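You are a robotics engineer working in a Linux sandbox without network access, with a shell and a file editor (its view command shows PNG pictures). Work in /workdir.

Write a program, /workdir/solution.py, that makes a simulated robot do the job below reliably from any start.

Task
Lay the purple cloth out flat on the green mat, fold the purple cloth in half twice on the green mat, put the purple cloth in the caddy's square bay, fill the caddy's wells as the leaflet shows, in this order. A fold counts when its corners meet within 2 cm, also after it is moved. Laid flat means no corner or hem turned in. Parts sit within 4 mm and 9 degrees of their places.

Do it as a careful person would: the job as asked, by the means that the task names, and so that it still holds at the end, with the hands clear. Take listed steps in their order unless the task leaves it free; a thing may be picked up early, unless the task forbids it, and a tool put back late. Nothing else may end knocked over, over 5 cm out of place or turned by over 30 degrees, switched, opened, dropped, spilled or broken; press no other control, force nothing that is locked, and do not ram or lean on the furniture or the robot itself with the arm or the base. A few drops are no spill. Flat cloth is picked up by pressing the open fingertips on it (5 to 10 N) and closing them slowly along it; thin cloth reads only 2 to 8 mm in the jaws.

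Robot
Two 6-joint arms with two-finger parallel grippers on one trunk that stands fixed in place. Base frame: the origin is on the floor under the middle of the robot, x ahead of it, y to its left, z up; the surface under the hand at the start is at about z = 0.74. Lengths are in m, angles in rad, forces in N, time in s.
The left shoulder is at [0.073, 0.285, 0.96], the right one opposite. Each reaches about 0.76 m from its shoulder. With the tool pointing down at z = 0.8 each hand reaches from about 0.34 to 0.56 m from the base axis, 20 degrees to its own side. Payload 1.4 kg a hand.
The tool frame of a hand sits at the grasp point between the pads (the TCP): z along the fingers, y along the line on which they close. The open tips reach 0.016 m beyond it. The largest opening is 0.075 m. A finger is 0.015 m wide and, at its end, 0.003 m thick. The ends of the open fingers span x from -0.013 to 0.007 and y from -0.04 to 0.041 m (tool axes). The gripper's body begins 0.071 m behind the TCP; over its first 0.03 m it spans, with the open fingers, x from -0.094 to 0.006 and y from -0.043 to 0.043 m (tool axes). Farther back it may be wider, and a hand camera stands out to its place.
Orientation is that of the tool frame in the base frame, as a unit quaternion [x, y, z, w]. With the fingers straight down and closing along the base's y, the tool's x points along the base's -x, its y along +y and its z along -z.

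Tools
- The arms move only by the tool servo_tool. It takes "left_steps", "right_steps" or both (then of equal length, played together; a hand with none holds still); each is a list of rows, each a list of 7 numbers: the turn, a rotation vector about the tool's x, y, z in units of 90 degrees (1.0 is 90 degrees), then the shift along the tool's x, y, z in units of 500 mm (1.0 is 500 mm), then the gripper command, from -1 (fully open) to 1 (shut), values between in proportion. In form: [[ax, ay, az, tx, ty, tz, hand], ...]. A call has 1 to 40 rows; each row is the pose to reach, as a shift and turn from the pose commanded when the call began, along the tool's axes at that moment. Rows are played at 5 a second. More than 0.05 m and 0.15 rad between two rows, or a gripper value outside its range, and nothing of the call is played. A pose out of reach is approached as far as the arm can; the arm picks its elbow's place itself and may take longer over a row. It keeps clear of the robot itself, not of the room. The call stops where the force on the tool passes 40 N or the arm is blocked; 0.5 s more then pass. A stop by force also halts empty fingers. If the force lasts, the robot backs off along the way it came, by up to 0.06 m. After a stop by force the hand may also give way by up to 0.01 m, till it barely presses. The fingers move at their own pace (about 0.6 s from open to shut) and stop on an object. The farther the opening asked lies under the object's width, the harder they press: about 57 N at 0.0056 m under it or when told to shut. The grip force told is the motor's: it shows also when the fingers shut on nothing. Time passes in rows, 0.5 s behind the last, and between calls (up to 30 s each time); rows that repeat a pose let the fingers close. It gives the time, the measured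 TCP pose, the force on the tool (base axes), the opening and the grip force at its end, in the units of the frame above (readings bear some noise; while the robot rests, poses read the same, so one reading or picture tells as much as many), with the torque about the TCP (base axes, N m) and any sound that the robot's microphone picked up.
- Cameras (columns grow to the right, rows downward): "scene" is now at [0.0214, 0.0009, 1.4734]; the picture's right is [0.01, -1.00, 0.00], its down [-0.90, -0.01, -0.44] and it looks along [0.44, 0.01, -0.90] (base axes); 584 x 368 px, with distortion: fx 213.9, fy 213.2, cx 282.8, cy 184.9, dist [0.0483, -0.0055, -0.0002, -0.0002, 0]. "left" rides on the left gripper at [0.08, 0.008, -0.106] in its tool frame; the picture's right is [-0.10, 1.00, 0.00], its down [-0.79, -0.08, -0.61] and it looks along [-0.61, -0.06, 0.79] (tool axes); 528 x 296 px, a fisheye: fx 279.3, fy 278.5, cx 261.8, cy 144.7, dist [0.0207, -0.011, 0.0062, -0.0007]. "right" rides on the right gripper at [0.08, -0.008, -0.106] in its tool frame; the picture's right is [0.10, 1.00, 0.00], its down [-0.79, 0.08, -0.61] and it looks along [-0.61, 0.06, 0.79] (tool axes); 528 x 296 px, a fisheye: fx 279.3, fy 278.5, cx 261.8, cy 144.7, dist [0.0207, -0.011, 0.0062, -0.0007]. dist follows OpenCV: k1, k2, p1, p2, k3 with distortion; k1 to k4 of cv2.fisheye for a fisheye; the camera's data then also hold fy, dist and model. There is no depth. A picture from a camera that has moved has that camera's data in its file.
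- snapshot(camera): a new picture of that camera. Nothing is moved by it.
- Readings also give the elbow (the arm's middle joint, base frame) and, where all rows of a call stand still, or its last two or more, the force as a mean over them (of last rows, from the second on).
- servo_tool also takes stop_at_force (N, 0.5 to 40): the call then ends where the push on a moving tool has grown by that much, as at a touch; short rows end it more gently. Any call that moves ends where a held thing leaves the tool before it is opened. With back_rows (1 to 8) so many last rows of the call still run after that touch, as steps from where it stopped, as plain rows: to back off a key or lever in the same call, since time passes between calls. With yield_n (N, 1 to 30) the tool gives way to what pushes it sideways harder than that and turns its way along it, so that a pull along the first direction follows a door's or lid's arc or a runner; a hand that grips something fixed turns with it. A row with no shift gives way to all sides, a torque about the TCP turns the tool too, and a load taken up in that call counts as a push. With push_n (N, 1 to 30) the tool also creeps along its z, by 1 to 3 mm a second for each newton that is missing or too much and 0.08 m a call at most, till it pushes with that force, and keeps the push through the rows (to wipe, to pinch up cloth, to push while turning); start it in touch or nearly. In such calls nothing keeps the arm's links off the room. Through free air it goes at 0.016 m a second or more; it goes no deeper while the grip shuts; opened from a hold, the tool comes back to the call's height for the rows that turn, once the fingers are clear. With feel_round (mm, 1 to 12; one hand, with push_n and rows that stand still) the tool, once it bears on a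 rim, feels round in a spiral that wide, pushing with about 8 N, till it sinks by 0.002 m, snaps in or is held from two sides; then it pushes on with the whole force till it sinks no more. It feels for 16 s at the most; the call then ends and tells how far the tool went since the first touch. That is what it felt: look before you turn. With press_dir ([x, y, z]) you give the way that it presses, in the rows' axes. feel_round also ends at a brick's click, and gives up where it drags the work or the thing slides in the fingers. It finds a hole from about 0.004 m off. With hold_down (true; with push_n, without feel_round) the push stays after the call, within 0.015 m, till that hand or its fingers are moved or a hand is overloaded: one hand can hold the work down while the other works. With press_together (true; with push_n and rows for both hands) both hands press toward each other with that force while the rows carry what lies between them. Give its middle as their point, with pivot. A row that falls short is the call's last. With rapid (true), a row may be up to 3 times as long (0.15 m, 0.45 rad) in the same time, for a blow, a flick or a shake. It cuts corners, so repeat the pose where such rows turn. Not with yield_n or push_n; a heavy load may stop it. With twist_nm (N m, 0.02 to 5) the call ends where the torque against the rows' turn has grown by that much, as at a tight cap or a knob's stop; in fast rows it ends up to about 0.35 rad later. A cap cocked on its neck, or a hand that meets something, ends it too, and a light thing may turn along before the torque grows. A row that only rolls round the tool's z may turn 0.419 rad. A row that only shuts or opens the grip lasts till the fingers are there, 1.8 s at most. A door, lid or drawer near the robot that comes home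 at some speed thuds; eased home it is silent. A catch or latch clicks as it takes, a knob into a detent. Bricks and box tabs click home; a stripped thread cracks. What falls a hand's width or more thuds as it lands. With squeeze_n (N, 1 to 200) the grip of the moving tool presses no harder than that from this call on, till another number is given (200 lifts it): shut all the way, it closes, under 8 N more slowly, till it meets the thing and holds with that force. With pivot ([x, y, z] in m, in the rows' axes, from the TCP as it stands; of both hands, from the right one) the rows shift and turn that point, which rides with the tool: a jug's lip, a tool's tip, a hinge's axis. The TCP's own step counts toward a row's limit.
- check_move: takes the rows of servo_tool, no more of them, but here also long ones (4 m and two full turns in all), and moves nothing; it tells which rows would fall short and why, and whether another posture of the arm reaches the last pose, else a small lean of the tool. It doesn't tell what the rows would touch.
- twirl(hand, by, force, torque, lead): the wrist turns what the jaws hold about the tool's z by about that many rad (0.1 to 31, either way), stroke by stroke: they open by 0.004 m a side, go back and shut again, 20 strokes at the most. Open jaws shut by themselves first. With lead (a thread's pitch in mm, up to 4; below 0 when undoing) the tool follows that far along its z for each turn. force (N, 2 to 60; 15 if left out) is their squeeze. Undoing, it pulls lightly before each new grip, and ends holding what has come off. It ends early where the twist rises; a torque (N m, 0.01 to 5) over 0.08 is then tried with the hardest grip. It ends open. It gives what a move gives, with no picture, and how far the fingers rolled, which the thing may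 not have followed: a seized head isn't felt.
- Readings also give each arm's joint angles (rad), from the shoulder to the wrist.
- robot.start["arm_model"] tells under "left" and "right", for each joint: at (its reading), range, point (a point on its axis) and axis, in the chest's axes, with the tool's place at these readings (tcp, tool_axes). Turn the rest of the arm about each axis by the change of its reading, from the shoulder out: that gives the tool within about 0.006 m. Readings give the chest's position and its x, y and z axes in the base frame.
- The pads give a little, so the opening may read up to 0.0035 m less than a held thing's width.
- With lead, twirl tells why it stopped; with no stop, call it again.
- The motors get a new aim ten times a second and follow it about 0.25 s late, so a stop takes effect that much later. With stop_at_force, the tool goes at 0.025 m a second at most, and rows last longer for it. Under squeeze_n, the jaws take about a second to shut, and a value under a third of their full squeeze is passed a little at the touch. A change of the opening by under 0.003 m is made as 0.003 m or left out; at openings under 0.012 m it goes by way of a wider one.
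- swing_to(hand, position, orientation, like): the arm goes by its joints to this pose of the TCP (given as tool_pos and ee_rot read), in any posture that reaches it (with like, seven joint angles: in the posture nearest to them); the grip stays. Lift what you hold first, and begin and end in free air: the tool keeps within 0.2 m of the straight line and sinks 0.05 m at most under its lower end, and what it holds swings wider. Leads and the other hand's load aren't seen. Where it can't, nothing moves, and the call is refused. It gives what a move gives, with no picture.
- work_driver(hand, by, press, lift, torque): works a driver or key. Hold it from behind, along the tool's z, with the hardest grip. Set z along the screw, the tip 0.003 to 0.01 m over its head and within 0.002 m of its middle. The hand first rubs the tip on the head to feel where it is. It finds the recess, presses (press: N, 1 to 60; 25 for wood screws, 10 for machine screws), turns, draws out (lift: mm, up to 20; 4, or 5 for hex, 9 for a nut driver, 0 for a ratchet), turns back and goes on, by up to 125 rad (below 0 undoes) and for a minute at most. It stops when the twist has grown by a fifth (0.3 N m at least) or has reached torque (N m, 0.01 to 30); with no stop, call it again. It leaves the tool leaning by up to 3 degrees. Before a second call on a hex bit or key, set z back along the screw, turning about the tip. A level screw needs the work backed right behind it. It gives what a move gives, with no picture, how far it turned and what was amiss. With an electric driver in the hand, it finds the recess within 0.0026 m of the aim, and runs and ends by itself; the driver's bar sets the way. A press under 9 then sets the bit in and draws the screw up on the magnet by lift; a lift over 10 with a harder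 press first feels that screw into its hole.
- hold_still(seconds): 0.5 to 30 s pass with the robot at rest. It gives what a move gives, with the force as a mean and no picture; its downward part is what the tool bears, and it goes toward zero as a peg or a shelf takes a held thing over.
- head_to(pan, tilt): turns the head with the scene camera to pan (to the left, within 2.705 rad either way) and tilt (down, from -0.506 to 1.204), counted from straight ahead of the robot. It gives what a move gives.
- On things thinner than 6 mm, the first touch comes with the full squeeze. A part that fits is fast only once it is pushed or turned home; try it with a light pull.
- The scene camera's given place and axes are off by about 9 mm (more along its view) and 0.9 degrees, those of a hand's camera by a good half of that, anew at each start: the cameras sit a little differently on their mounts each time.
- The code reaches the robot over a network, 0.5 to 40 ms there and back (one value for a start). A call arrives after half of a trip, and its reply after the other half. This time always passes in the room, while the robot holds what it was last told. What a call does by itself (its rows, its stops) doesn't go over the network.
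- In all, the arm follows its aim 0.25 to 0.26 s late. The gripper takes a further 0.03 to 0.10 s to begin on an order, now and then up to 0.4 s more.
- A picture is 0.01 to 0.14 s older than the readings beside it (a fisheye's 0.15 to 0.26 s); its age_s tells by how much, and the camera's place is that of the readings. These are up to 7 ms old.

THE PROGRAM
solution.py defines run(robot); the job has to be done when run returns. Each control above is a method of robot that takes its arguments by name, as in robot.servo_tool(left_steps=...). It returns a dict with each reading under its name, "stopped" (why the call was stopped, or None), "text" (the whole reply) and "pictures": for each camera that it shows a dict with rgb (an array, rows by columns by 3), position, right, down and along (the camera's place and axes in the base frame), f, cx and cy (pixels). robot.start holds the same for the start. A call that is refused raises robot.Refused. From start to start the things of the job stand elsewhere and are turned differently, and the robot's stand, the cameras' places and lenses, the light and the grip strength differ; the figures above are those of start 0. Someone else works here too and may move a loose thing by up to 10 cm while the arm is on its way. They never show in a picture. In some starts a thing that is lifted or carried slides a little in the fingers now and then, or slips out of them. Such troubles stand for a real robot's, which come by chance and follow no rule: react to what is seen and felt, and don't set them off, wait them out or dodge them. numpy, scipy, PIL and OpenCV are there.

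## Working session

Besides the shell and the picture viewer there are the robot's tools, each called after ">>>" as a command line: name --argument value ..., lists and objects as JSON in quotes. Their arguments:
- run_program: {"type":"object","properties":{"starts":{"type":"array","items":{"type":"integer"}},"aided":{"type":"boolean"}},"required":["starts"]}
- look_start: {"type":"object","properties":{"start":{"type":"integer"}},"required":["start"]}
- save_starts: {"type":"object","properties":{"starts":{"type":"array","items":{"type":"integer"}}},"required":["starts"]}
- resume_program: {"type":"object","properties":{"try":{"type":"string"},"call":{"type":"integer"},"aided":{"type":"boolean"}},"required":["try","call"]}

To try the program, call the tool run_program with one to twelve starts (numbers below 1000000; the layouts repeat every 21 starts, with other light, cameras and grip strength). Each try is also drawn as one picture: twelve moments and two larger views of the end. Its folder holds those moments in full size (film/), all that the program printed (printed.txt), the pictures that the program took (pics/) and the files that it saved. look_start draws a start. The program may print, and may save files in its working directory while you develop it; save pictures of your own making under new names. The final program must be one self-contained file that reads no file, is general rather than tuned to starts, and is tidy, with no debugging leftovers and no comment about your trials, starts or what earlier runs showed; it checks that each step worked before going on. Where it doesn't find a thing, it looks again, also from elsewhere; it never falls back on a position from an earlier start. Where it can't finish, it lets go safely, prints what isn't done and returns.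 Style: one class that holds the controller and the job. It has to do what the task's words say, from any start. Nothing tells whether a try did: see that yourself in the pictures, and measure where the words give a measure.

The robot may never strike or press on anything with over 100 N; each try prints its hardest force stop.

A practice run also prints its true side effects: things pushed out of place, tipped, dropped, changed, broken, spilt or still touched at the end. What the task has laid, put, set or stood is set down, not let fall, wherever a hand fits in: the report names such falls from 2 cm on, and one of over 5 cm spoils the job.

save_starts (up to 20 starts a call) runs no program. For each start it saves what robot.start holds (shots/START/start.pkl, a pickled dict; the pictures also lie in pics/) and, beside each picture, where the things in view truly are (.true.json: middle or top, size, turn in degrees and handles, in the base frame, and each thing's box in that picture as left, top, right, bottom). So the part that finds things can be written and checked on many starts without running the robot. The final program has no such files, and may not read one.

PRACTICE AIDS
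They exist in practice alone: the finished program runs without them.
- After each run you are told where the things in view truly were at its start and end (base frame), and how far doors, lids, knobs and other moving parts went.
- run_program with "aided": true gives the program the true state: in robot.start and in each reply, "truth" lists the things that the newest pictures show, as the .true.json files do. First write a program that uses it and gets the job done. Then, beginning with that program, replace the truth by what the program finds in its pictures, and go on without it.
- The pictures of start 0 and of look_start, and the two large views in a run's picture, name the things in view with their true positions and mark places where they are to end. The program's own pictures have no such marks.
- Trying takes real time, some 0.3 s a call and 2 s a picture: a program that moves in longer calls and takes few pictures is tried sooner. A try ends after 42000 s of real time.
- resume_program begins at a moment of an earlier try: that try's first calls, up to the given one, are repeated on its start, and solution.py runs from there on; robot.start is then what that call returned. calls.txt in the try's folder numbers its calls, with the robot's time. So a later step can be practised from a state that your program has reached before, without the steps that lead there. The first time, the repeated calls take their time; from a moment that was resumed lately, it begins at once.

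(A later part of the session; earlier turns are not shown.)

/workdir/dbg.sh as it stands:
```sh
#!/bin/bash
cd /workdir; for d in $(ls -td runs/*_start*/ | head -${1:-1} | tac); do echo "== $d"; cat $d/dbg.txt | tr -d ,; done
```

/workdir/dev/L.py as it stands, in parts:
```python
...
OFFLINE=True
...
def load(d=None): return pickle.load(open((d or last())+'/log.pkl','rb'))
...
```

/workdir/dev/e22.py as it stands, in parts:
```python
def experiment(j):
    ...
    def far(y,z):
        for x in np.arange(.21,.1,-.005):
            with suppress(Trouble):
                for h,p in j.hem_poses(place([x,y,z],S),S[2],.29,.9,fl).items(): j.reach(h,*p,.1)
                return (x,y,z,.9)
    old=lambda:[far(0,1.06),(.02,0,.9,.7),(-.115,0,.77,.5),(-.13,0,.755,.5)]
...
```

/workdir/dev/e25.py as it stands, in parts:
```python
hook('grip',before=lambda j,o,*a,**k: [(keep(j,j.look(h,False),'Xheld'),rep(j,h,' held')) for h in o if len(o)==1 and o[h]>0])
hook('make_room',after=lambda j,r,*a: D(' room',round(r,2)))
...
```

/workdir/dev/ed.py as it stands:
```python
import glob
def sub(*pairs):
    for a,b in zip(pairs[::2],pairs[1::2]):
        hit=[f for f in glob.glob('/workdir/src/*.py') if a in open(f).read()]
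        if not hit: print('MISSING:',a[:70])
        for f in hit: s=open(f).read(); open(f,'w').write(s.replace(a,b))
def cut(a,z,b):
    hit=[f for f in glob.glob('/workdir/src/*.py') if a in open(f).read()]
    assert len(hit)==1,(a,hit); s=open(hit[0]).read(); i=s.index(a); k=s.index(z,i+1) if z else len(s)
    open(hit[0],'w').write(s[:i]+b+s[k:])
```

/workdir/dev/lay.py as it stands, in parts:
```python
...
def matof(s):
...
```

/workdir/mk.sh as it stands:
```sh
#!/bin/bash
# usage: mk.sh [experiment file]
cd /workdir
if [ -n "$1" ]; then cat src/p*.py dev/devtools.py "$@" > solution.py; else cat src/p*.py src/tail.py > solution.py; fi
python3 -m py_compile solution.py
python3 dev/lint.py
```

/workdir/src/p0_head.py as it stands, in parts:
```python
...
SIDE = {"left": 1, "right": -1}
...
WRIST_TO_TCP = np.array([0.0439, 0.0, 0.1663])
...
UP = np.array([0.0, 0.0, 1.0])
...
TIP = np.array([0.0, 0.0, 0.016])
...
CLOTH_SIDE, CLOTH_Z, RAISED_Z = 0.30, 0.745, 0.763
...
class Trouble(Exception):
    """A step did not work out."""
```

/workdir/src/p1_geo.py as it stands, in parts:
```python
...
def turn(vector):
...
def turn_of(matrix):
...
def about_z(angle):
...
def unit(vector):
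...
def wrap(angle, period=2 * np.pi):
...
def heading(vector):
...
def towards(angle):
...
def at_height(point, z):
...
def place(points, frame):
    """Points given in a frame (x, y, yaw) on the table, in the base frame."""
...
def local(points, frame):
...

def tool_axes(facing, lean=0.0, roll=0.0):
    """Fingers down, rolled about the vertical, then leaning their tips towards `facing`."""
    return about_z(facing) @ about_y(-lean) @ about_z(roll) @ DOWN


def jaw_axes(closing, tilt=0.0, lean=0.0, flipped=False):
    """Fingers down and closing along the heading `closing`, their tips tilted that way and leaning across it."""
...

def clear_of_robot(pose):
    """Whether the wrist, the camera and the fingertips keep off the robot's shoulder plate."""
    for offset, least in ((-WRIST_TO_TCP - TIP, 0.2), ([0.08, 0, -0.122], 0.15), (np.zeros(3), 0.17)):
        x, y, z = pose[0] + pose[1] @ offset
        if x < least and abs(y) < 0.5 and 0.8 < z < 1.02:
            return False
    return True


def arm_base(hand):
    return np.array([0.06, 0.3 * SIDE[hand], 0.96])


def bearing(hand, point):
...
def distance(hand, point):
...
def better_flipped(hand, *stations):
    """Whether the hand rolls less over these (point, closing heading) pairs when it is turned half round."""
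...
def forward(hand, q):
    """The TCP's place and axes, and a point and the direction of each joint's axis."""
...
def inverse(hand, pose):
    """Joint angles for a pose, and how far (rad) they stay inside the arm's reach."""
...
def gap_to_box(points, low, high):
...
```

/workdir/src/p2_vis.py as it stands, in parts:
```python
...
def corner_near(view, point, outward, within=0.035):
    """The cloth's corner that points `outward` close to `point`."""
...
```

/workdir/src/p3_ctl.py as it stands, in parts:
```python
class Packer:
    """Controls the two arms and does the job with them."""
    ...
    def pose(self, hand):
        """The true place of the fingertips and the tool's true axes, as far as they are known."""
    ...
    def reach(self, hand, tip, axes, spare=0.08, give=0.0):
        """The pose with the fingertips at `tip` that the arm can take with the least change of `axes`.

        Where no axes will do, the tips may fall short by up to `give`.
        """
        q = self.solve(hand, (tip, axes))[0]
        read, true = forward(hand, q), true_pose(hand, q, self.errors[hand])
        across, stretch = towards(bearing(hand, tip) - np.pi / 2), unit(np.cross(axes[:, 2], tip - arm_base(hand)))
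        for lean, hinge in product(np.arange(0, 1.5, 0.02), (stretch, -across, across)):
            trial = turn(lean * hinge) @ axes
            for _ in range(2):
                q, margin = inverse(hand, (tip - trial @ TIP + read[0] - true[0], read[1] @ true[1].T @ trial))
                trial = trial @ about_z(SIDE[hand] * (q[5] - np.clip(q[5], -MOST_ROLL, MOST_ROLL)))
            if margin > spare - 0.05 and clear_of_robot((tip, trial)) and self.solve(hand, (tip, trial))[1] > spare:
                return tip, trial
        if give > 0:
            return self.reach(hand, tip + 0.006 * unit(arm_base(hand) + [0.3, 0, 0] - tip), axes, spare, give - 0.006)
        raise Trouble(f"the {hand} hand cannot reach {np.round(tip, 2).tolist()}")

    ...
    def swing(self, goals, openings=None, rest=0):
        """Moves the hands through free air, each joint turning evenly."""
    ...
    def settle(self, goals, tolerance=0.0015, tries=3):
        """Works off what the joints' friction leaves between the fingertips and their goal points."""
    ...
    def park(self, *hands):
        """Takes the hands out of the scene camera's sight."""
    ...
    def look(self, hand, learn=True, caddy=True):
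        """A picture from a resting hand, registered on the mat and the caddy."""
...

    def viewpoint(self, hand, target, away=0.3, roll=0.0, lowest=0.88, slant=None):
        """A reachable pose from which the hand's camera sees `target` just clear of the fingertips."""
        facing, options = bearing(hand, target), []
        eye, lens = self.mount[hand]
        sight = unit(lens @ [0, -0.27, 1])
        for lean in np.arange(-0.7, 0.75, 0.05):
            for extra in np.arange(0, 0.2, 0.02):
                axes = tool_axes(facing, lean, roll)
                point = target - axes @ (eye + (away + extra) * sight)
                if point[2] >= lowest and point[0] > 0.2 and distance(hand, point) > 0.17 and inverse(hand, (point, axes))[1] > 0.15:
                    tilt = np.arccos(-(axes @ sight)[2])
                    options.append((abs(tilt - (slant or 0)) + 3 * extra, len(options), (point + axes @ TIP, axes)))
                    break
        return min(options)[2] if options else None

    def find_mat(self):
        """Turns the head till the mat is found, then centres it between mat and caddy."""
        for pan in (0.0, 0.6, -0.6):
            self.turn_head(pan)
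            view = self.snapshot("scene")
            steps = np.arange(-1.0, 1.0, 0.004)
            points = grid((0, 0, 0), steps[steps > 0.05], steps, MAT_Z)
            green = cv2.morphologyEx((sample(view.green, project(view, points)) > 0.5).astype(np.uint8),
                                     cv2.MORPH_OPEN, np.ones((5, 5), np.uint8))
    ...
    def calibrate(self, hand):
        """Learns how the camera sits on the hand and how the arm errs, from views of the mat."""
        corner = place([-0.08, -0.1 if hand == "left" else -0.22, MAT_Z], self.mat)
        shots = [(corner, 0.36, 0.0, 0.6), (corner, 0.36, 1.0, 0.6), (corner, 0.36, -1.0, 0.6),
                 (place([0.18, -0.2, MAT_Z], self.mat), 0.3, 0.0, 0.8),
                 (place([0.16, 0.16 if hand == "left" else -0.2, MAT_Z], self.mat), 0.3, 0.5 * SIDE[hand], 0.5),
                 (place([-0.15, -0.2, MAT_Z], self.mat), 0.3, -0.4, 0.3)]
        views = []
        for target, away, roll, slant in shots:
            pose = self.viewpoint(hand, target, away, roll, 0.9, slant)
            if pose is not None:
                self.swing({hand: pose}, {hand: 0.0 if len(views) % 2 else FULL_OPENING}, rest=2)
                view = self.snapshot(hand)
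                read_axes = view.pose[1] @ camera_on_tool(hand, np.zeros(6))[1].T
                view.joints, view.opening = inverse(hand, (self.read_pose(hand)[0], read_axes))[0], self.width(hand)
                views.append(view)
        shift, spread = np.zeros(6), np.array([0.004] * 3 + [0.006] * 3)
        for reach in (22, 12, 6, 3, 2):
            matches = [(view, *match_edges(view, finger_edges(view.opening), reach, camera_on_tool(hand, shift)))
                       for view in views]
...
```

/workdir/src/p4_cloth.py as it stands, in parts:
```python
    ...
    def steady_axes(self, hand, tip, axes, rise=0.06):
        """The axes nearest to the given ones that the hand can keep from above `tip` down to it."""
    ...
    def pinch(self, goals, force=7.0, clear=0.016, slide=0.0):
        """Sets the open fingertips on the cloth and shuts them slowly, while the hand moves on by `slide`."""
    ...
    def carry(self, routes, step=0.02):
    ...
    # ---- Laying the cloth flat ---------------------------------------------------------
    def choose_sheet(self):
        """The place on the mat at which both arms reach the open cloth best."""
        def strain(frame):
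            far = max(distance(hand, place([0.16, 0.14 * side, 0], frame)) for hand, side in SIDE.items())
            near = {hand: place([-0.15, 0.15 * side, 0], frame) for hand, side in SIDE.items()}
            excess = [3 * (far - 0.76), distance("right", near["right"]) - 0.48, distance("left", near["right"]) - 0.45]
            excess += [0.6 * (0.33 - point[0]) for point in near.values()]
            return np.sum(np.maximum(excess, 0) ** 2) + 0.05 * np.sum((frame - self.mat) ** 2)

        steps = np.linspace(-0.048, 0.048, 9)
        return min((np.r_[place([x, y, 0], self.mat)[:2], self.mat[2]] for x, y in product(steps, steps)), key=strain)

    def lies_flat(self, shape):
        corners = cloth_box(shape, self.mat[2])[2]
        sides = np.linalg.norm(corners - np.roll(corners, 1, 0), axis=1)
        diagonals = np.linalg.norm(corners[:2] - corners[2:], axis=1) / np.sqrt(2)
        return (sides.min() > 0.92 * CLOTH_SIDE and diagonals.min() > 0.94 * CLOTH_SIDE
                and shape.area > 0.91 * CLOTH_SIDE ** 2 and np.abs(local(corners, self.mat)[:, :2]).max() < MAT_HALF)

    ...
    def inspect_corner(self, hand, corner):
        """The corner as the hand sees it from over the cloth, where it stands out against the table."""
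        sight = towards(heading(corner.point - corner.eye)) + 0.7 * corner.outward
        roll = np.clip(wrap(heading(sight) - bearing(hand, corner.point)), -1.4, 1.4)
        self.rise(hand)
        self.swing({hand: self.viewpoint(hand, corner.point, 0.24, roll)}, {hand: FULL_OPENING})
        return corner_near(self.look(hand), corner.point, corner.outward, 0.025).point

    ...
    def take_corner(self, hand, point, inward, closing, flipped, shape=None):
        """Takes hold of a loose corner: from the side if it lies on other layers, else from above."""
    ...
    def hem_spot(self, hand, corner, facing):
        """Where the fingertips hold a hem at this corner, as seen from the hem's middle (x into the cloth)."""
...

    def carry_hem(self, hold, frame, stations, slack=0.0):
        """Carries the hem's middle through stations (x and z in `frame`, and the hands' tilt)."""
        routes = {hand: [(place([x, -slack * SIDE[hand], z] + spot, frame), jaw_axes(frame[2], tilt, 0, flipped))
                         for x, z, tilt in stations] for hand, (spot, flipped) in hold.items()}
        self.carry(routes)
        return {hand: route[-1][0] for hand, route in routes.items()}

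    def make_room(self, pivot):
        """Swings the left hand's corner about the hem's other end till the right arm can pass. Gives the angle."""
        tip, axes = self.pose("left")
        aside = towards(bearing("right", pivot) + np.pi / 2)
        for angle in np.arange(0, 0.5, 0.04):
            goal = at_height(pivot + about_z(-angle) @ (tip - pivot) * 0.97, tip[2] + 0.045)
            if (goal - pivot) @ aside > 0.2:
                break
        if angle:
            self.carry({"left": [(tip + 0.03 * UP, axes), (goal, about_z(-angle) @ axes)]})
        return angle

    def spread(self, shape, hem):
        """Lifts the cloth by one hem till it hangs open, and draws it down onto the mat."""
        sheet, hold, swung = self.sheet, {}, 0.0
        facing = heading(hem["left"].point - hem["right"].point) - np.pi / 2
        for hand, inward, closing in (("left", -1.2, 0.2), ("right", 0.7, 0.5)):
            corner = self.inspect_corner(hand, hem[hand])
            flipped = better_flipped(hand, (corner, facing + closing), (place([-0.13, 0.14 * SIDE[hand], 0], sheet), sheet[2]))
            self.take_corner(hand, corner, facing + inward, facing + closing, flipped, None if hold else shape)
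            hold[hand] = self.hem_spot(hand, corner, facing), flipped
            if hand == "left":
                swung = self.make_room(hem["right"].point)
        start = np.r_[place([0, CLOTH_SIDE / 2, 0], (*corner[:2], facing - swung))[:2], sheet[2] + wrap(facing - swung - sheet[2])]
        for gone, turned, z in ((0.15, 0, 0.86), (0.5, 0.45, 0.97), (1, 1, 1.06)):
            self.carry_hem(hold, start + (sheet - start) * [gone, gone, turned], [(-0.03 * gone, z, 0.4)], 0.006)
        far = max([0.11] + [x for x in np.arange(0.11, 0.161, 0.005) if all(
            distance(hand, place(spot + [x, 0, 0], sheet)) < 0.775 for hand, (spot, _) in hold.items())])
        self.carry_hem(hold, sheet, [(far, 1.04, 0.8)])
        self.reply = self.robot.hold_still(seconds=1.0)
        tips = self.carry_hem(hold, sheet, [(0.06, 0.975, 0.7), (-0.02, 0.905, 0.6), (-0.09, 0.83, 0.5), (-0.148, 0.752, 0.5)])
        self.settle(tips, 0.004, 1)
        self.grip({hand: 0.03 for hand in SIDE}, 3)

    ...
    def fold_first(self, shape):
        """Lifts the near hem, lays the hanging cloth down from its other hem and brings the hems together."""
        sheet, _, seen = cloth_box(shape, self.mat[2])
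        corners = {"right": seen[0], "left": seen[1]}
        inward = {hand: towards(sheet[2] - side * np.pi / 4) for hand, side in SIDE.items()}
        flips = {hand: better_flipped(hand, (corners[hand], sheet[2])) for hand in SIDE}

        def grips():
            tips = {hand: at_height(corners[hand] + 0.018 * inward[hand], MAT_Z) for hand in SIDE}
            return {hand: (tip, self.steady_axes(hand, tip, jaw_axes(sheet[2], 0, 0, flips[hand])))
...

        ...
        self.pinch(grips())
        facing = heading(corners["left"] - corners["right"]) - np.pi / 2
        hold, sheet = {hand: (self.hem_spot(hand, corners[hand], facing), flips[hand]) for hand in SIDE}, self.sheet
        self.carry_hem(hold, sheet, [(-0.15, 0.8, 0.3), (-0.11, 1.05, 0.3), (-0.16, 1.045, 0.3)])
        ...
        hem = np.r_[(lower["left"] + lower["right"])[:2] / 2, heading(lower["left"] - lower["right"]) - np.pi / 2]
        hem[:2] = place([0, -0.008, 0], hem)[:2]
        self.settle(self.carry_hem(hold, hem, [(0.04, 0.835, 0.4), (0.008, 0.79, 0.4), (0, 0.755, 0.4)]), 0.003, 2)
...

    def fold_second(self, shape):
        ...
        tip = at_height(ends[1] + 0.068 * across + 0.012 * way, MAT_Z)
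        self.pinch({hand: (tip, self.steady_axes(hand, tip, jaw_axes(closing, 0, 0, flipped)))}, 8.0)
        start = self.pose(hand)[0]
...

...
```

```bash
cd /workdir; ./dbg.sh 4; cd dev; python3 show.py '034*' 4 .75 Xl Xf Xs
```

```text
== runs/034_start0/
MARK cal 39 t 62
EXC TypeError("'NoneType' object is not subscriptable") ['experiment:1388' 'spread:1227' 'inspect_corner:1152' 'swing:775' 'solve:684']
MARK end 39 t 62
== runs/034_start11/
MARK cal 39 t 61
 room 0.48
EXC Trouble('a corner of the cloth is not where it was expected') ['experiment:1388' 'spread:1227' 'inspect_corner:1153' 'corner_near:546']
MARK end 55 t 85
== runs/034_start19/
MARK cal 39 t 62
 room 0.48
  ! 68 servo_tool None [('left hand out of reach approached as far as the arm can' "row 23 (row 23: the arm would meet the robot's body; short by 0.005 m and 0.017 rad)")]
EXC Trouble('an arm was held up while it carried the cloth') ['experiment:1388' 'spread:1240' 'carry_hem:1207' 'carry:1094']
MARK end 68 t 111
== runs/034_start3/
MARK cal 39 t 60
 room 0.0
laid 1 [[-191 -192 744] [-214 94 747] [82 112 744] [84 -184 746]] open 0.95 top 0.768
MARK laid 76 t 132
fold1 [[-170 -176 759] [-159 117 752] [-158 117 746] [-155 -159 744]] open 0.51 top 0.77
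MARK fold1 105 t 183
 held left tip [-114 -114 768] w 4.0 F [-4.3 1.8 2.5] y_z 0.19 x_z 0.03 n 126
fold2 [[-172 -173 756] [-172 -195 766] [-44 -53 778] [-155 -159 744]] open 0.29 top 0.792
MARK fold2 130 t 230
 held right tip [-17 -526 765] w 3.6 F [-0.3 0.3 1.5] y_z 0.30 x_z -0.00 n 150
stow [[-48 -537 748] [-40 -553 757] [135 -363 757] [-68 -344 744]] open 0.38 top 0.798
MARK end 154 t 271
```

```bash
cd /workdir/dev; python3 show.py '034*3' 4 .75 X fold_; cp ../view/a.png ../view/b.png; python3 show.py '034*1?' 4 .75 inspect take
```

```text
(no output)
```

View /workdir/view/b.png

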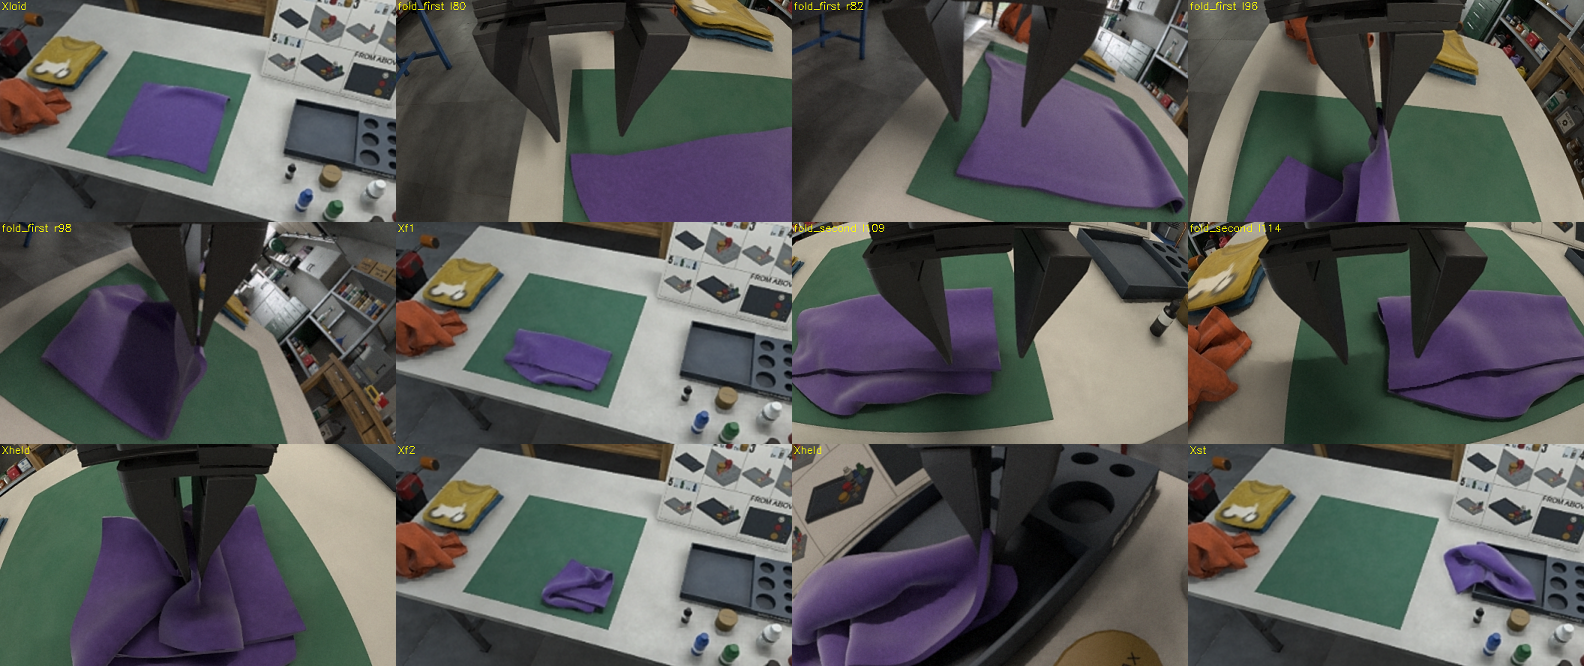

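View /workdir/view/a.png

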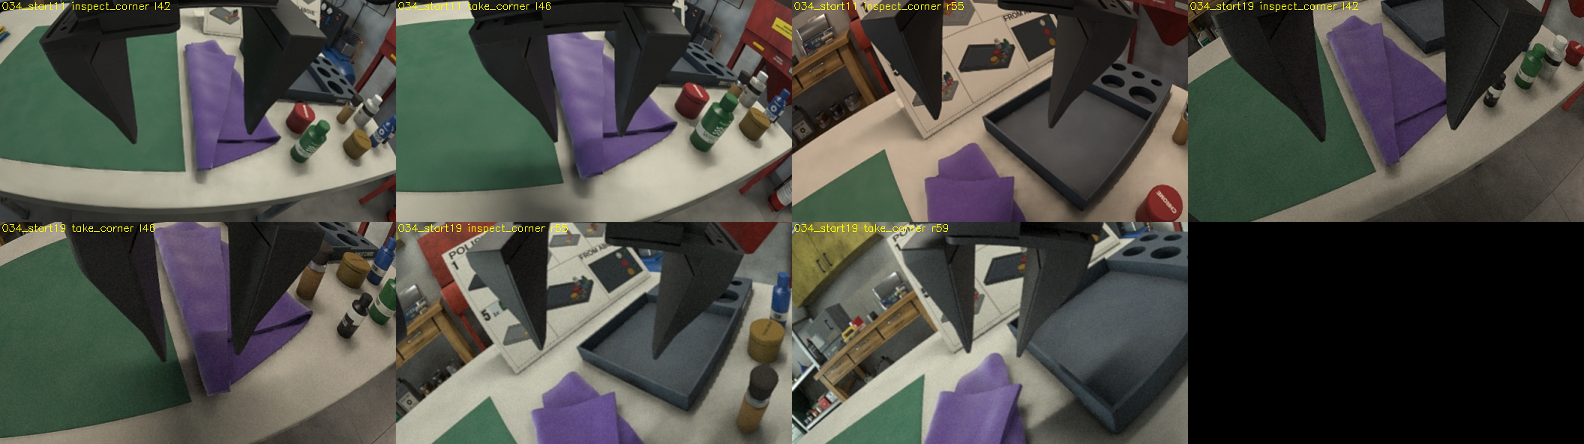

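```bash
cd /workdir; cat > dev/e26.py <<'E'
def row(j,h,q):
    p,A,_=forward(h,j.command[h]); P,B,_=forward(h,q)
    return np.r_[turn_of(A.T@B)/(np.pi/2),A.T@(P-p)/.5,1].tolist()
def experiment(j):
    j.park(); h='left'; rng=np.random.default_rng(1); out=[]
    j.swing({h:(np.array([.42,.3,.95]),tool_axes(0))},{h:0.0})
    while len(out)<700:
        tip=np.array([rng.uniform(.12,.33),rng.uniform(-.15,.5),rng.choice([.745,rng.uniform(.745,1.08)])])
        R=turn(np.r_[rng.normal(0,.35,2),0])@tool_axes(bearing(h,tip),0,rng.uniform(-1.9,1.9))
        q,m=inverse(h,(tip-R@TIP,R))
        if m<.06: continue
        r=j.robot.r.check_move(left_steps=[row(j,h,x) for x in np.linspace(j.command[h],q,6)[1:]])
        out.append((tip,R,q,r['text']))
    pickle.dump(out,open('body.pkl','wb'))
E
./mk.sh dev/cl.py dev/e26.py
```

```text
(no output)
```

>>> run_program --starts '[19]' --aided true

```text
start 19: the program ran to its end; ended at 25 s after 706 calls; force stops 0; side effects: none; picture: runs/035_start19/film.png
truly, at the start (base frame, m): purple cloth middle [0.477, 0.059, 0.749], its own corners [[0.584, 0.065, 0.762], [0.306, -0.009, 0.766], [0.357, 0.016, 0.748], [0.594, 0.184, 0.743]], 43% lying open; green mat top [0.352, 0.326, 0.741], turned -55.0 degrees; caddy's square bay top [0.651, -0.049, 0.745], turned -55.0 degrees; wax tin middle [0.549, -0.165, 0.76], turned -64.0 degrees; chrome paste tin middle [0.569, -0.356, 0.76], turned 127.0 degrees; alloy polish bottle middle [0.506, -0.255, 0.782], turned -2.0 degrees; touch-up paint bottle middle [0.423, -0.13, 0.77], turned 67.0 degrees; visor spray bottle middle [0.578, -0.227, 0.785], turned 84.0 degrees; saddle soap bottle middle [0.474, -0.201, 0.78], turned 53.0 degrees; spoke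 brush middle [0.474, -0.079, 0.777], turned 132.0 degrees
truly, at the end (base frame, m): purple cloth middle [0.477, 0.059, 0.749], its own corners [[0.584, 0.065, 0.762], [0.306, -0.009, 0.766], [0.357, 0.016, 0.748], [0.594, 0.184, 0.743]], 43% lying open; green mat top [0.352, 0.326, 0.741], turned -55.0 degrees; caddy's square bay top [0.651, -0.049, 0.745], turned -55.0 degrees; wax tin middle [0.549, -0.165, 0.76], turned -64.0 degrees; chrome paste tin middle [0.569, -0.356, 0.76], turned 127.0 degrees; alloy polish bottle middle [0.506, -0.255, 0.782], turned -2.0 degrees; touch-up paint bottle middle [0.423, -0.13, 0.77], turned 67.0 degrees; visor spray bottle middle [0.578, -0.227, 0.785], turned 84.0 degrees; saddle soap bottle middle [0.474, -0.201, 0.78], turned 53.0 degrees; spoke brush middle [0.474, -0.079, 0.777], turned 132.0 degrees
```

```bash
cd /workdir/dev; cat > t8.py <<'E'
from L import *
import re,collections
O=pickle.load(open('/workdir/runs/035_start19/body.pkl','rb'))
c=collections.Counter(tuple(sorted(set(re.findall(r'row 5: ([a-z\' ]+)',o[3])))) for o in O); print(c)
print([o[3] for o in O if 'body' in o[3]][0])
E
python3 t8.py
```

```text
Counter({(): 511, ("the arm would meet the robot's body",): 187, ('joint ',): 2})
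left hand would fall short: row 4, 5 (row 4: the arm would meet the robot's body; short by 0.003 m and 0.017 rad; no clear posture reaches the last pose from here)
```

```bash
cd /workdir/dev; cat > t8.py <<'E'
from L import *
import re
from scipy.optimize import minimize
O=pickle.load(open('/workdir/runs/035_start19/body.pkl','rb'))
O=[o for o in O if 'joint' not in o[3]]
y=np.array(['body' in o[3] for o in O]); old=np.array([not clear_of_robot(o[:2]) for o in O])
print(y.sum(),'old: missed',(y&~old).sum(),'needless',(~y&old).sum())
S=np.array([[-.044,0,-.182],[-.044,0,-.1],[.08,.008,-.125],[0,0,0],[-.044,0,-.21]])
P=np.array([np.r_[o[0]+S@o[1].T,[forward('left',o[2])[2][3][0]]] for o in O])
def gap(p,P=P):
    a=gap_to_box(P,[-1,-p[1],p[2]],[p[0],p[1],p[3]]); b=gap_to_box(P,[-1,-p[5],0],[p[4],p[5],2])
    return np.minimum(a,b)-p[6:12]
def loss(p,s): g=gap(p).min(1); return np.logaddexp(0,np.where(y,g,-g)/s).sum()+((p-p0)**2).sum()*200
p0=p=np.array([.13,.4,.85,.96,.1,.1,.05,.05,.03,.02,.05,.04])
for s in(.02,.008,.004): p=minimize(loss,p,args=(s,),method='Powell').x
g=gap(p).min(1); print(p.round(3),'missed',np.sort(g[y&(g>0)]).round(3),'needless',np.sort(g[~y&(g<0)]).round(3))
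print(np.bincount(gap(p).argmin(1)[y]))
E
python3 t8.py
```

```text
228 old: missed 35 needless 70
[ 0.15   0.414  0.803  0.834 -0.035  0.071  0.062  0.07   0.033  0.031  0.044  0.04 ] missed [0.001 0.002 0.003 0.003 0.003 0.003 0.005 0.012 0.028 0.078] needless [-0.009 -0.005 -0.004 -0.003 -0.003 -0.003 -0.002 -0.002 -0.002 -0.001 -0.001 -0.001 -0.001]
[  4 149  53  21   0   1]
```

```bash
cd /workdir; cat > /tmp/x.py <<'E'
import sys; sys.path.insert(0,'/workdir/dev')
from ed import *
cut('def clear_of_robot(','def arm_base(','''def clear_of_robot(pose):
    """Whether the wrist, the gripper, its camera and its fingertips keep off the robot's shoulder plate."""
    points = pose[0] + np.array([-WRIST_TO_TCP - TIP, [-0.044, 0, -0.1], [0.08, 0, -0.125], [0, 0, 0]]) @ pose[1].T
    return (gap_to_box(points, [-1, -0.42, 0.8], [0.15, 0.42, 0.835]) > [0.075, 0.08, 0.045, 0.04]).all()


''')
sub('(stretch, -across, across)):','(stretch, -across, across, towards(np.pi / 2))):')
cut('    def choose_sheet(','    def lies_flat(','''    def touchdown(self, sheet):
        """The farthest place (x and y in `sheet`) from which the hands can start to draw the hanging cloth down."""
        spots = np.array(list(product(np.arange(0, 0.221, 0.005), (0, -0.03, -0.06, -0.09, 0.03, 0.06), [0])))
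        fine = local(place(spots, sheet), self.mat)[:, 0] < np.where(spots[:, 1] < 0, 0.19, 0.235)
        for hand, side in SIDE.items():
            fine &= np.linalg.norm((place(spots + [0.018, 0.138 * side, 0], sheet) - arm_base(hand))[:, :2], axis=1) < 0.775
        return spots[np.argmax(fine + spots[:, 0] - 0.3 * np.abs(spots[:, 1])), :2]

    def choose_sheet(self):
        """The place on the mat at which both arms reach the open cloth best."""
        def strain(frame):
            near = {hand: place([-0.15, 0.15 * side, 0], frame) for hand, side in SIDE.items()}
            run_up, aside = self.touchdown(frame)
            excess = [0.21 - run_up, 3 * (0.17 - run_up), 0.2 * abs(aside), distance("right", near["right"]) - 0.48,
                      distance("left", near["right"]) - 0.45]
            excess += [weight * (least - point[0]) for point in near.values() for weight, least in ((0.4, 0.3), (4, 0.2))]
            return np.sum(np.maximum(excess, 0) ** 2) + 0.05 * np.sum((frame - self.mat) ** 2)

        frames = []
        for yaw in np.arange(-0.3, 0.31, 0.1):
            steps = np.linspace(-1, 1, 7) * (0.2 - CLOTH_SIDE / 2 * (np.cos(yaw) + abs(np.sin(yaw))))
            frames += [np.r_[place([x, y, 0], self.mat)[:2], self.mat[2] + yaw] for x, y in product(steps, steps)]
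        return min(frames, key=strain)

''')
E
python3 /tmp/x.py; cd dev; cat > t9.py <<'E'
from lay import *
j=Packer.__new__(Packer)
for s in range(21):
    try: j.mat=matof(s)
    except Exception: j.mat=matof(s+21)
    f=j.choose_sheet(); n=place([[-.15,-.15,0],[-.15,.15,0]],f)
    print(s,local(at_height(f,0),j.mat)[:2].round(3),round(f[2]-j.mat[2],2),j.touchdown(f).round(3),'x',n[:,0].round(2),'R %.2f L %.2f Lnl %.2f'%(distance('right',n[0]),distance('left',n[0]),distance('left',n[1])))
E
python3 t9.py
```

```text
0 [ 0.033 -0.05 ] 0.0 [0.2 0. ] x [0.31 0.24] R 0.37 L 0.41 Lnl 0.18
1 [0.017 0.017] 0.0 [0.215 0.   ] x [0.33 0.29] R 0.36 L 0.45 Lnl 0.24
2 [-0.05 -0.05] 0.0 [ 0.22 -0.06] x [0.35 0.35] R 0.49 L 0.35 Lnl 0.30
3 [-0.05 -0.05] 0.0 [ 0.2  -0.09] x [0.41 0.45] R 0.56 L 0.39 Lnl 0.41
4 [-0.05 -0.05] 0.0 [ 0.22 -0.03] x [0.36 0.43] R 0.58 L 0.32 Lnl 0.42
5 [-0.033 -0.05 ] 0.0 [ 0.2  -0.09] x [0.35 0.28] R 0.48 L 0.36 Lnl 0.24
6 [0. 0.] 0.0 [0.22 0.  ] x [0.31 0.32] R 0.34 L 0.44 Lnl 0.27
7 [-0.05 -0.05] 0.0 [ 0.22 -0.09] x [0.29 0.22] R 0.49 L 0.29 Lnl 0.21
8 [-0.05 -0.05] 0.0 [ 0.22 -0.03] x [0.28 0.3 ] R 0.55 L 0.24 Lnl 0.32
9 [ 0.036 -0.036] -0.1 [ 0.155 -0.09 ] x [0.31 0.18] R 0.51 L 0.30 Lnl 0.16
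10 [-0.05 -0.05] 0.0 [ 0.22 -0.06] x [0.34 0.35] R 0.54 L 0.31 Lnl 0.34
11 [-0.05  0.05] 0.0 [0.22 0.  ] x [0.36 0.33] R 0.40 L 0.45 Lnl 0.27
12 [-0.     0.017] 0.0 [0.22 0.  ] x [0.33 0.33] R 0.36 L 0.45 Lnl 0.28
13 [-0.033  0.05 ] 0.0 [0.22 0.  ] x [0.33 0.29] R 0.36 L 0.45 Lnl 0.24
14 [-0.05 -0.05] 0.0 [ 0.21 -0.09] x [0.36 0.36] R 0.53 L 0.34 Lnl 0.32
15 [-0.05 -0.05] 0.0 [ 0.215 -0.09 ] x [0.38 0.42] R 0.56 L 0.35 Lnl 0.39
16 [-0.017  0.017] 0.0 [0.22 0.  ] x [0.36 0.32] R 0.40 L 0.45 Lnl 0.26
17 [-0.05 -0.05] 0.0 [ 0.22 -0.09] x [0.35 0.39] R 0.58 L 0.31 Lnl 0.38
18 [ 0.017 -0.   ] 0.0 [0.215 0.   ] x [0.32 0.29] R 0.36 L 0.43 Lnl 0.24
19 [ 0.023 -0.023] -0.2 [ 0.18 -0.09] x [0.31 0.19] R 0.49 L 0.30 Lnl 0.16
20 [-0.033  0.033] 0.0 [0.22 0.  ] x [0.35 0.3 ] R 0.39 L 0.45 Lnl 0.24
```

```bash
cd /workdir; cat > /tmp/x.py <<'E'
import sys; sys.path.insert(0,'/workdir/dev')
from ed import *
cut('    def make_room(','    def spread(','''    def make_room(self, pivot):
        """Leans the left hand, and swings its corner about the hem's other end, till the right arm can pass."""
        tip, axes = self.pose("left")
        line = towards(bearing("right", pivot))
        share = np.clip((0.21 - (tip - pivot) @ np.cross(UP, line)) / 0.08, 0, 1)
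        if share > 0.2:
            goal = at_height(pivot + about_z(-0.16 * share) @ (tip - pivot) * 0.98, tip[2] + 0.03)
            self.carry({"left": [(tip + 0.025 * UP, axes), (goal, turn(-0.4 * share * line) @ axes)]})

''')
cut('        sheet, hold, swung =','        self.settle(tips','''        sheet, hold, corners = self.sheet, {}, {}
        facing = heading(hem["left"].point - hem["right"].point) - np.pi / 2
        for hand, inward, closing in (("left", -1.2, 0.2), ("right", 0.7, 0.5)):
            corner = self.inspect_corner(hand, hem[hand])
            flipped = better_flipped(hand, (corner, facing + closing), (place([-0.13, 0.14 * SIDE[hand], 0], sheet), sheet[2]))
            self.take_corner(hand, corner, facing + inward, facing + closing, flipped, None if hold else shape)
            hold[hand] = self.hem_spot(hand, corner, facing), flipped
            offset = corner - self.pose(hand)[0]
            if hand == "left":
                self.make_room(hem["right"].point)
            corners[hand] = self.pose(hand)[0] + offset
        start = hem_frame(corners)
        start[2] = sheet[2] + wrap(start[2] - sheet[2])
        for gone, turned, z, tilt in ((0.15, 0.15, 0.86, 0.1), (0.5, 0.55, 0.97, 0.4), (1, 1, 1.07, 0.4)):
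            self.carry_hem(hold, start + (sheet - start) * [gone, gone, turned], [(0, z, tilt)], 0.005)
        run_up, aside = self.touchdown(sheet)
        self.carry_hem(hold, sheet, [(run_up, 1.045, 0.8, aside)])
        self.reply = self.robot.hold_still(seconds=1.0)
        tips = self.carry_hem(hold, sheet, [(run_up - share * (run_up + 0.146), z, 0.8 - 0.4 * share, aside * max(1 - share / 0.8, 0))
                                            for share, z in ((0.3, 0.995), (0.57, 0.94), (0.79, 0.87), (0.92, 0.81), (1, 0.753))])
''')
cut('    def carry_hem(','        self.carry(routes)','''    def carry_hem(self, hold, frame, stations, slack=-0.002):
        """Carries the hem's middle through stations: x and z in `frame`, the hands' tilt, and y if it is not 0."""
        routes = {hand: [(place([x, sum(y) - slack * SIDE[hand], z] + spot, frame), jaw_axes(frame[2], tilt, 0, flipped))
                         for x, z, tilt, *y in stations] for hand, (spot, flipped) in hold.items()}
''')
cut('        facing = heading(corners["left"] - corners["right"]) - np.pi / 2\n        hold, sheet','        hem[:2] =','''        hold = {hand: (self.hem_spot(hand, corners[hand], hem_frame(corners)[2]), flips[hand]) for hand in SIDE}
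        near = next(x for x in np.arange(-0.21, 0.2, 0.01) if place([[x, -0.15, 0], [x, 0.15, 0]], self.sheet)[:, 0].min() > 0.18)
        frame = np.r_[place([near, 0, 0], self.sheet)[:2], self.sheet[2]]
        self.carry_hem(hold, hem_frame(corners), [(0, 0.8, 0.3)], 0.003)
        self.carry_hem(hold, frame, [(0.11, 1.055, 0.3), (0, 1.05, 0.3)])
        self.reply = self.robot.hold_still(seconds=1.0)
        self.carry_hem(hold, frame, [(0.115, 0.995, 0.2), (0.225, 0.94, 0.2), (0.235, 0.895, 0.2), (0.165, 0.86, 0.3)])
        hem = hem_frame({hand: corner_near(self.look(hand), place([0.08, 0.15 * side, CLOTH_Z], frame), -inward[hand], 0.07).point
                         for hand, side in SIDE.items()})
''')
sub('def tool_axes(','''def hem_frame(corners):
    """The frame at the middle of a hem, with y from its right to its left corner."""
    return np.r_[(corners["left"] + corners["right"])[:2] / 2, heading(corners["left"] - corners["right"]) - np.pi / 2]


def tool_axes(''',
'corner.point, corner.outward, 0.025).point','corner.point, corner.outward).point',
'''        self.pinch({hand: (tip, self.steady_axes(hand, tip, jaw_axes(closing, 0, 0, flipped)))}, 8.0)''',
'''        self.pinch({hand: (tip, self.steady_axes(hand, tip, jaw_axes(closing, 0.15, 0, flipped)))}, 8.0)''')
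cut('        facing, options = bearing(hand, target), []','    def find_mat(','''        facing, (eye, lens) = bearing(hand, target), self.mount[hand]
        sight, options = unit(lens @ [0, -0.27, 1]), []
        for swivel, lean in product((0, 0.5, -0.5, 1, -1), np.arange(-0.7, 0.75, 0.05)):
            axes = tool_axes(facing, lean, roll + swivel)
            cost = abs(np.arccos(-(axes @ sight)[2]) - slant) + abs(swivel)
            options += [(cost + 3 * extra, (target - axes @ (eye + (away + extra) * sight - TIP), axes))
                        for extra in np.arange(0, 0.2, 0.02)]
        for _, pose in sorted(options, key=lambda option: option[0]):
            if (pose[0][2] >= lowest and distance(hand, pose[0]) > 0.15 and clear_of_robot((pose[0] - [0.02, 0, 0], pose[1]))
                    and inverse(hand, (pose[0] - pose[1] @ TIP, pose[1]))[1] > 0.15):
                return pose
        raise Trouble(f"the {hand} hand cannot look at {np.round(target, 2).tolist()}")

''')
sub('lowest=0.88, slant=None):','lowest=0.865, slant=0.0):',
'''            pose = self.viewpoint(hand, target, away, roll, 0.9, slant)
            if pose is not None:
                self.swing({hand: pose}, {hand''','''            with suppress(Trouble):
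                pose = self.viewpoint(hand, target, away, roll, 0.885, slant)
                self.swing({hand: pose}, {hand''')
E
python3 /tmp/x.py; echo "hook('pinch',after=lambda j,r,g,*a,**k: D(' pinch',[round(1e3*j.width(h),1) for h in g]))" >> dev/cl.py; sed -i "s/,rep(j,h,' held'))/,)/;/make_room/d" dev/e25.py; ./mk.sh dev/cl.py dev/e25.py; sed -i 's/cat $d\/dbg.txt | tr -d ,/cat $d\/dbg.txt | tr -d , | tr "\\n" ";" | sed "s\/MARK \/@\/g"; echo/' dbg.sh
```

```text
(no output)
```

>>> run_program --starts '[11,19,3,0]' --aided true

```text
start 11: the program ran to its end; ended at 262 s after 157 calls; force stops 0; side effects: none; picture: runs/036_start11/film.png
truly, at the start (base frame, m): purple cloth middle [0.531, -0.209, 0.749], its own corners [[0.628, -0.255, 0.762], [0.349, -0.187, 0.766], [0.405, -0.189, 0.748], [0.693, -0.155, 0.743]], 43% lying open; green mat top [0.549, 0.085, 0.741], turned -83.0 degrees; caddy's square bay top [0.633, -0.387, 0.745], turned -83.0 degrees; wax tin middle [0.412, -0.489, 0.76], turned 68.0 degrees; chrome paste tin middle [0.462, -0.358, 0.76], turned -9.0 degrees; alloy polish bottle middle [0.499, -0.573, 0.782], turned 27.0 degrees; touch-up paint bottle middle [0.444, -0.639, 0.77], turned 32.0 degrees; visor spray bottle middle [0.435, -0.583, 0.785], turned -165.0 degrees; saddle soap bottle middle [0.396, -0.343, 0.78], turned -105.0 degrees; spoke brush middle [0.495, -0.501, 0.777], turned 171.0 degrees
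truly, at the end (base frame, m): purple cloth middle [0.628, -0.362, 0.763], its own corners [[0.55, -0.449, 0.748], [0.565, -0.469, 0.758], [0.577, -0.451, 0.764], [0.545, -0.279, 0.753]], 32% lying open; caddy's square bay top [0.633, -0.387, 0.745], turned -83.0 degrees; wax tin middle [0.412, -0.489, 0.76], turned 68.0 degrees; chrome paste tin middle [0.462, -0.358, 0.76], turned -9.0 degrees; alloy polish bottle middle [0.499, -0.573, 0.782], turned 27.0 degrees; touch-up paint bottle middle [0.444, -0.639, 0.77], turned 32.0 degrees; visor spray bottle middle [0.435, -0.583, 0.785], turned -165.0 degrees; saddle soap bottle middle [0.396, -0.343, 0.78], turned -105.0 degrees; spoke brush middle [0.495, -0.501, 0.777], turned 171.0 degrees; orange t-shirt middle [0.361, 0.454, 0.778], its own corners (two of the hem, then the upper outer ends) [[0.289, 0.446, 0.741], [0.358, 0.467, 0.741], [0.426, 0.366, 0.741], [0.302, 0.531, 0.741]], the middle of its top edge [0.441, 0.453, 0.747], 19% lying open

start 19: the program ran to its end; ended at 174 s after 98 calls; force stops 0; side effects: pk cloth is still touched; picture: runs/036_start19/film.png
truly, at the start (base frame, m): purple cloth middle [0.477, 0.059, 0.749], its own corners [[0.584, 0.065, 0.762], [0.306, -0.009, 0.766], [0.357, 0.016, 0.748], [0.594, 0.184, 0.743]], 43% lying open; green mat top [0.352, 0.326, 0.741], turned -55.0 degrees; caddy's square bay top [0.651, -0.049, 0.745], turned -55.0 degrees; wax tin middle [0.549, -0.165, 0.76], turned -64.0 degrees; chrome paste tin middle [0.569, -0.356, 0.76], turned 127.0 degrees; alloy polish bottle middle [0.506, -0.255, 0.782], turned -2.0 degrees; touch-up paint bottle middle [0.423, -0.13, 0.77], turned 67.0 degrees; visor spray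 bottle middle [0.578, -0.227, 0.785], turned 84.0 degrees; saddle soap bottle middle [0.474, -0.201, 0.78], turned 53.0 degrees; spoke brush middle [0.474, -0.079, 0.777], turned 132.0 degrees
truly, at the end (base frame, m): purple cloth middle [0.426, 0.321, 0.829], its own corners [[0.457, 0.23, 0.862], [0.353, 0.481, 0.863], [0.349, 0.407, 0.778], [0.519, 0.196, 0.844]], 23% lying open; green mat top [0.352, 0.326, 0.741], turned -55.0 degrees; orange t-shirt middle [0.011, 0.561, 0.778], its own corners (two of the hem, then the upper outer ends) [[-0.048, 0.518, 0.741], [0.002, 0.57, 0.741], [0.11, 0.514, 0.741], [-0.077, 0.6, 0.741]], the middle of its top edge [0.082, 0.598, 0.747], 19% lying open; polishing kit leaflet middle [0.889, 0.093, 0.873], turned -56.0 degrees

start 3: the program ran to its end; ended at 263 s after 156 calls; force stops 0; side effects: none; picture: runs/036_start3/film.png
truly, at the start (base frame, m): purple cloth middle [0.547, 0.027, 0.749], its own corners [[0.631, -0.041, 0.762], [0.375, 0.091, 0.766], [0.43, 0.075, 0.748], [0.718, 0.041, 0.743]], 43% lying open; green mat top [0.633, 0.309, 0.741], turned -97.0 degrees; caddy's square bay top [0.605, -0.17, 0.745], turned -97.0 degrees; wax tin middle [0.457, -0.186, 0.76], turned -97.0 degrees; chrome paste tin middle [0.376, -0.358, 0.76], turned -109.0 degrees; alloy polish bottle middle [0.419, -0.284, 0.782], turned -168.0 degrees; touch-up paint bottle middle [0.451, -0.083, 0.77], turned -45.0 degrees; visor spray bottle middle [0.367, -0.117, 0.785], turned 2.0 degrees; saddle soap bottle middle [0.354, -0.186, 0.78], turned 33.0 degrees; spoke brush middle [0.329, -0.271, 0.777], turned 82.0 degrees; caddy middle [0.598, -0.231, 0.755], turned -97.0 degrees
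truly, at the end (base frame, m): purple cloth middle [0.616, -0.153, 0.76], its own corners [[0.528, -0.226, 0.748], [0.516, -0.233, 0.753], [0.527, -0.223, 0.765], [0.564, -0.049, 0.758]], 34% lying open; green mat top [0.633, 0.309, 0.741], turned -97.0 degrees; caddy's square bay top [0.605, -0.17, 0.745], turned -97.0 degrees; chrome paste tin middle [0.376, -0.358, 0.76], turned -109.0 degrees; alloy polish bottle middle [0.419, -0.284, 0.782], turned -168.0 degrees; spoke brush middle [0.329, -0.271, 0.777], turned 82.0 degrees

start 0: the program ran to its end; ended at 163 s after 95 calls; force stops 0; side effects: pk cloth is still touched; picture: runs/036_start0/film.png
truly, at the start (base frame, m): purple cloth middle [0.394, -0.103, 0.749], its own corners [[0.497, -0.137, 0.762], [0.211, -0.103, 0.766], [0.267, -0.099, 0.748], [0.549, -0.03, 0.743]], 43% lying open; green mat top [0.376, 0.191, 0.741], turned -77.0 degrees; caddy's square bay top [0.517, -0.268, 0.745], turned -77.0 degrees; wax tin middle [0.316, -0.39, 0.76], turned 96.0 degrees; chrome paste tin middle [0.383, -0.455, 0.76], turned -109.0 degrees; alloy polish bottle middle [0.378, -0.337, 0.782], turned -143.0 degrees; touch-up paint bottle middle [0.245, -0.412, 0.77], turned -130.0 degrees; visor spray bottle middle [0.303, -0.475, 0.785], turned 6.0 degrees; saddle soap bottle middle [0.279, -0.329, 0.78], turned 141.0 degrees; spoke brush middle [0.241, -0.201, 0.777], turned -31.0 degrees; caddy middle [0.531, -0.327, 0.755], turned -77.0 degrees
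truly, at the end (base frame, m): purple cloth middle [0.401, 0.143, 0.827], its own corners [[0.41, 0.053, 0.863], [0.363, 0.312, 0.859], [0.355, 0.233, 0.756], [0.461, 0.01, 0.823]], 23% lying open; green mat top [0.376, 0.191, 0.741], turned -77.0 degrees; touch-up paint bottle middle [0.245, -0.412, 0.77], turned -130.0 degrees; saddle soap bottle middle [0.279, -0.329, 0.78], turned 141.0 degrees; spoke brush middle [0.241, -0.201, 0.777], turned -31.0 degrees; folded blue t-shirt middle [0.382, 0.594, 0.75], turned -78.0 degrees; orange t-shirt middle [0.146, 0.535, 0.778], its own corners (two of the hem, then the upper outer ends) [[0.075, 0.517, 0.741], [0.141, 0.547, 0.741], [0.22, 0.455, 0.741], [0.078, 0.604, 0.741]], the middle of its top edge [0.225, 0.543, 0.747], 19% lying open; polishing kit leaflet middle [0.756, -0.178, 0.873], turned -73.0 degrees; caddy middle [0.531, -0.327, 0.755], turned -77.0 degrees
```

```bash
cd /workdir; ./dbg.sh 4; cd dev; python3 show.py '036*' 4 .75 Xl Xf Xs
```

```text
== runs/036_start0/
@cal 39 t 62; pinch [4.0];laid 0 [[-98 -176 778] [-131 106 749] [-100 36 751] [-15 -222 744]] open 0.32 top 0.78;@laid 73 t 128; pinch [4.6 6.9];EXC Trouble('the cloth is not where it was expected') ['experiment:1405' 'fold_first:1281' 'corner_near:545' 'cloth_near:538'];@end 93 t 160;
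== runs/036_start19/
@cal 39 t 63; pinch [3.5];laid 0 [[-138 -136 771] [-100 148 758] [-100 75 759] [-69 -195 744]] open 0.32 top 0.781;@laid 75 t 136; pinch [7.0 4.8];EXC Trouble('the cloth is not where it was expected') ['experiment:1405' 'fold_first:1281' 'corner_near:545' 'cloth_near:538'];@end 96 t 171;
== runs/036_start11/
@cal 39 t 62; pinch [4.3];laid 1 [[-176 -101 744] [-187 196 748] [103 220 744] [124 -81 745]] open 1.0 top 0.757;@laid 74 t 130; pinch [7.3 4.3];fold1 [[-137 -111 747] [-170 181 746] [-144 194 745] [-128 -105 745]] open 0.53 top 0.76;@fold1 106 t 185; pinch [7.3];fold2 [[-137 -111 748] [-116 -132 750] [-99 -112 766] [-128 -105 745]] open 0.28 top 0.78;@fold2 130 t 221; pinch [5.7];stow [[-60 -531 748] [-47 -552 758] [-33 -536 764] [-45 -361 753]] open 0.32 top 0.798;@end 155 t 259;
== runs/036_start3/
@cal 39 t 61; pinch [4.0];laid 1 [[-205 -194 746] [-214 92 752] [78 96 744] [88 -205 744]] open 0.97 top 0.752;@laid 74 t 123; pinch [6.8 7.9];fold1 [[-153 -216 753] [-192 76 748] [-168 93 745] [-151 -206 744]] open 0.53 top 0.761;@fold1 103 t 184; pinch [6.5];fold2 [[-153 -216 750] [-158 -223 756] [-141 -210 767] [-151 -206 744]] open 0.28 top 0.779;@fold2 129 t 220; pinch [7.6];stow [[-40 -544 748] [-51 -552 753] [-41 -541 765] [-25 -364 758]] open 0.34 top 0.787;@end 154 t 261;
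```

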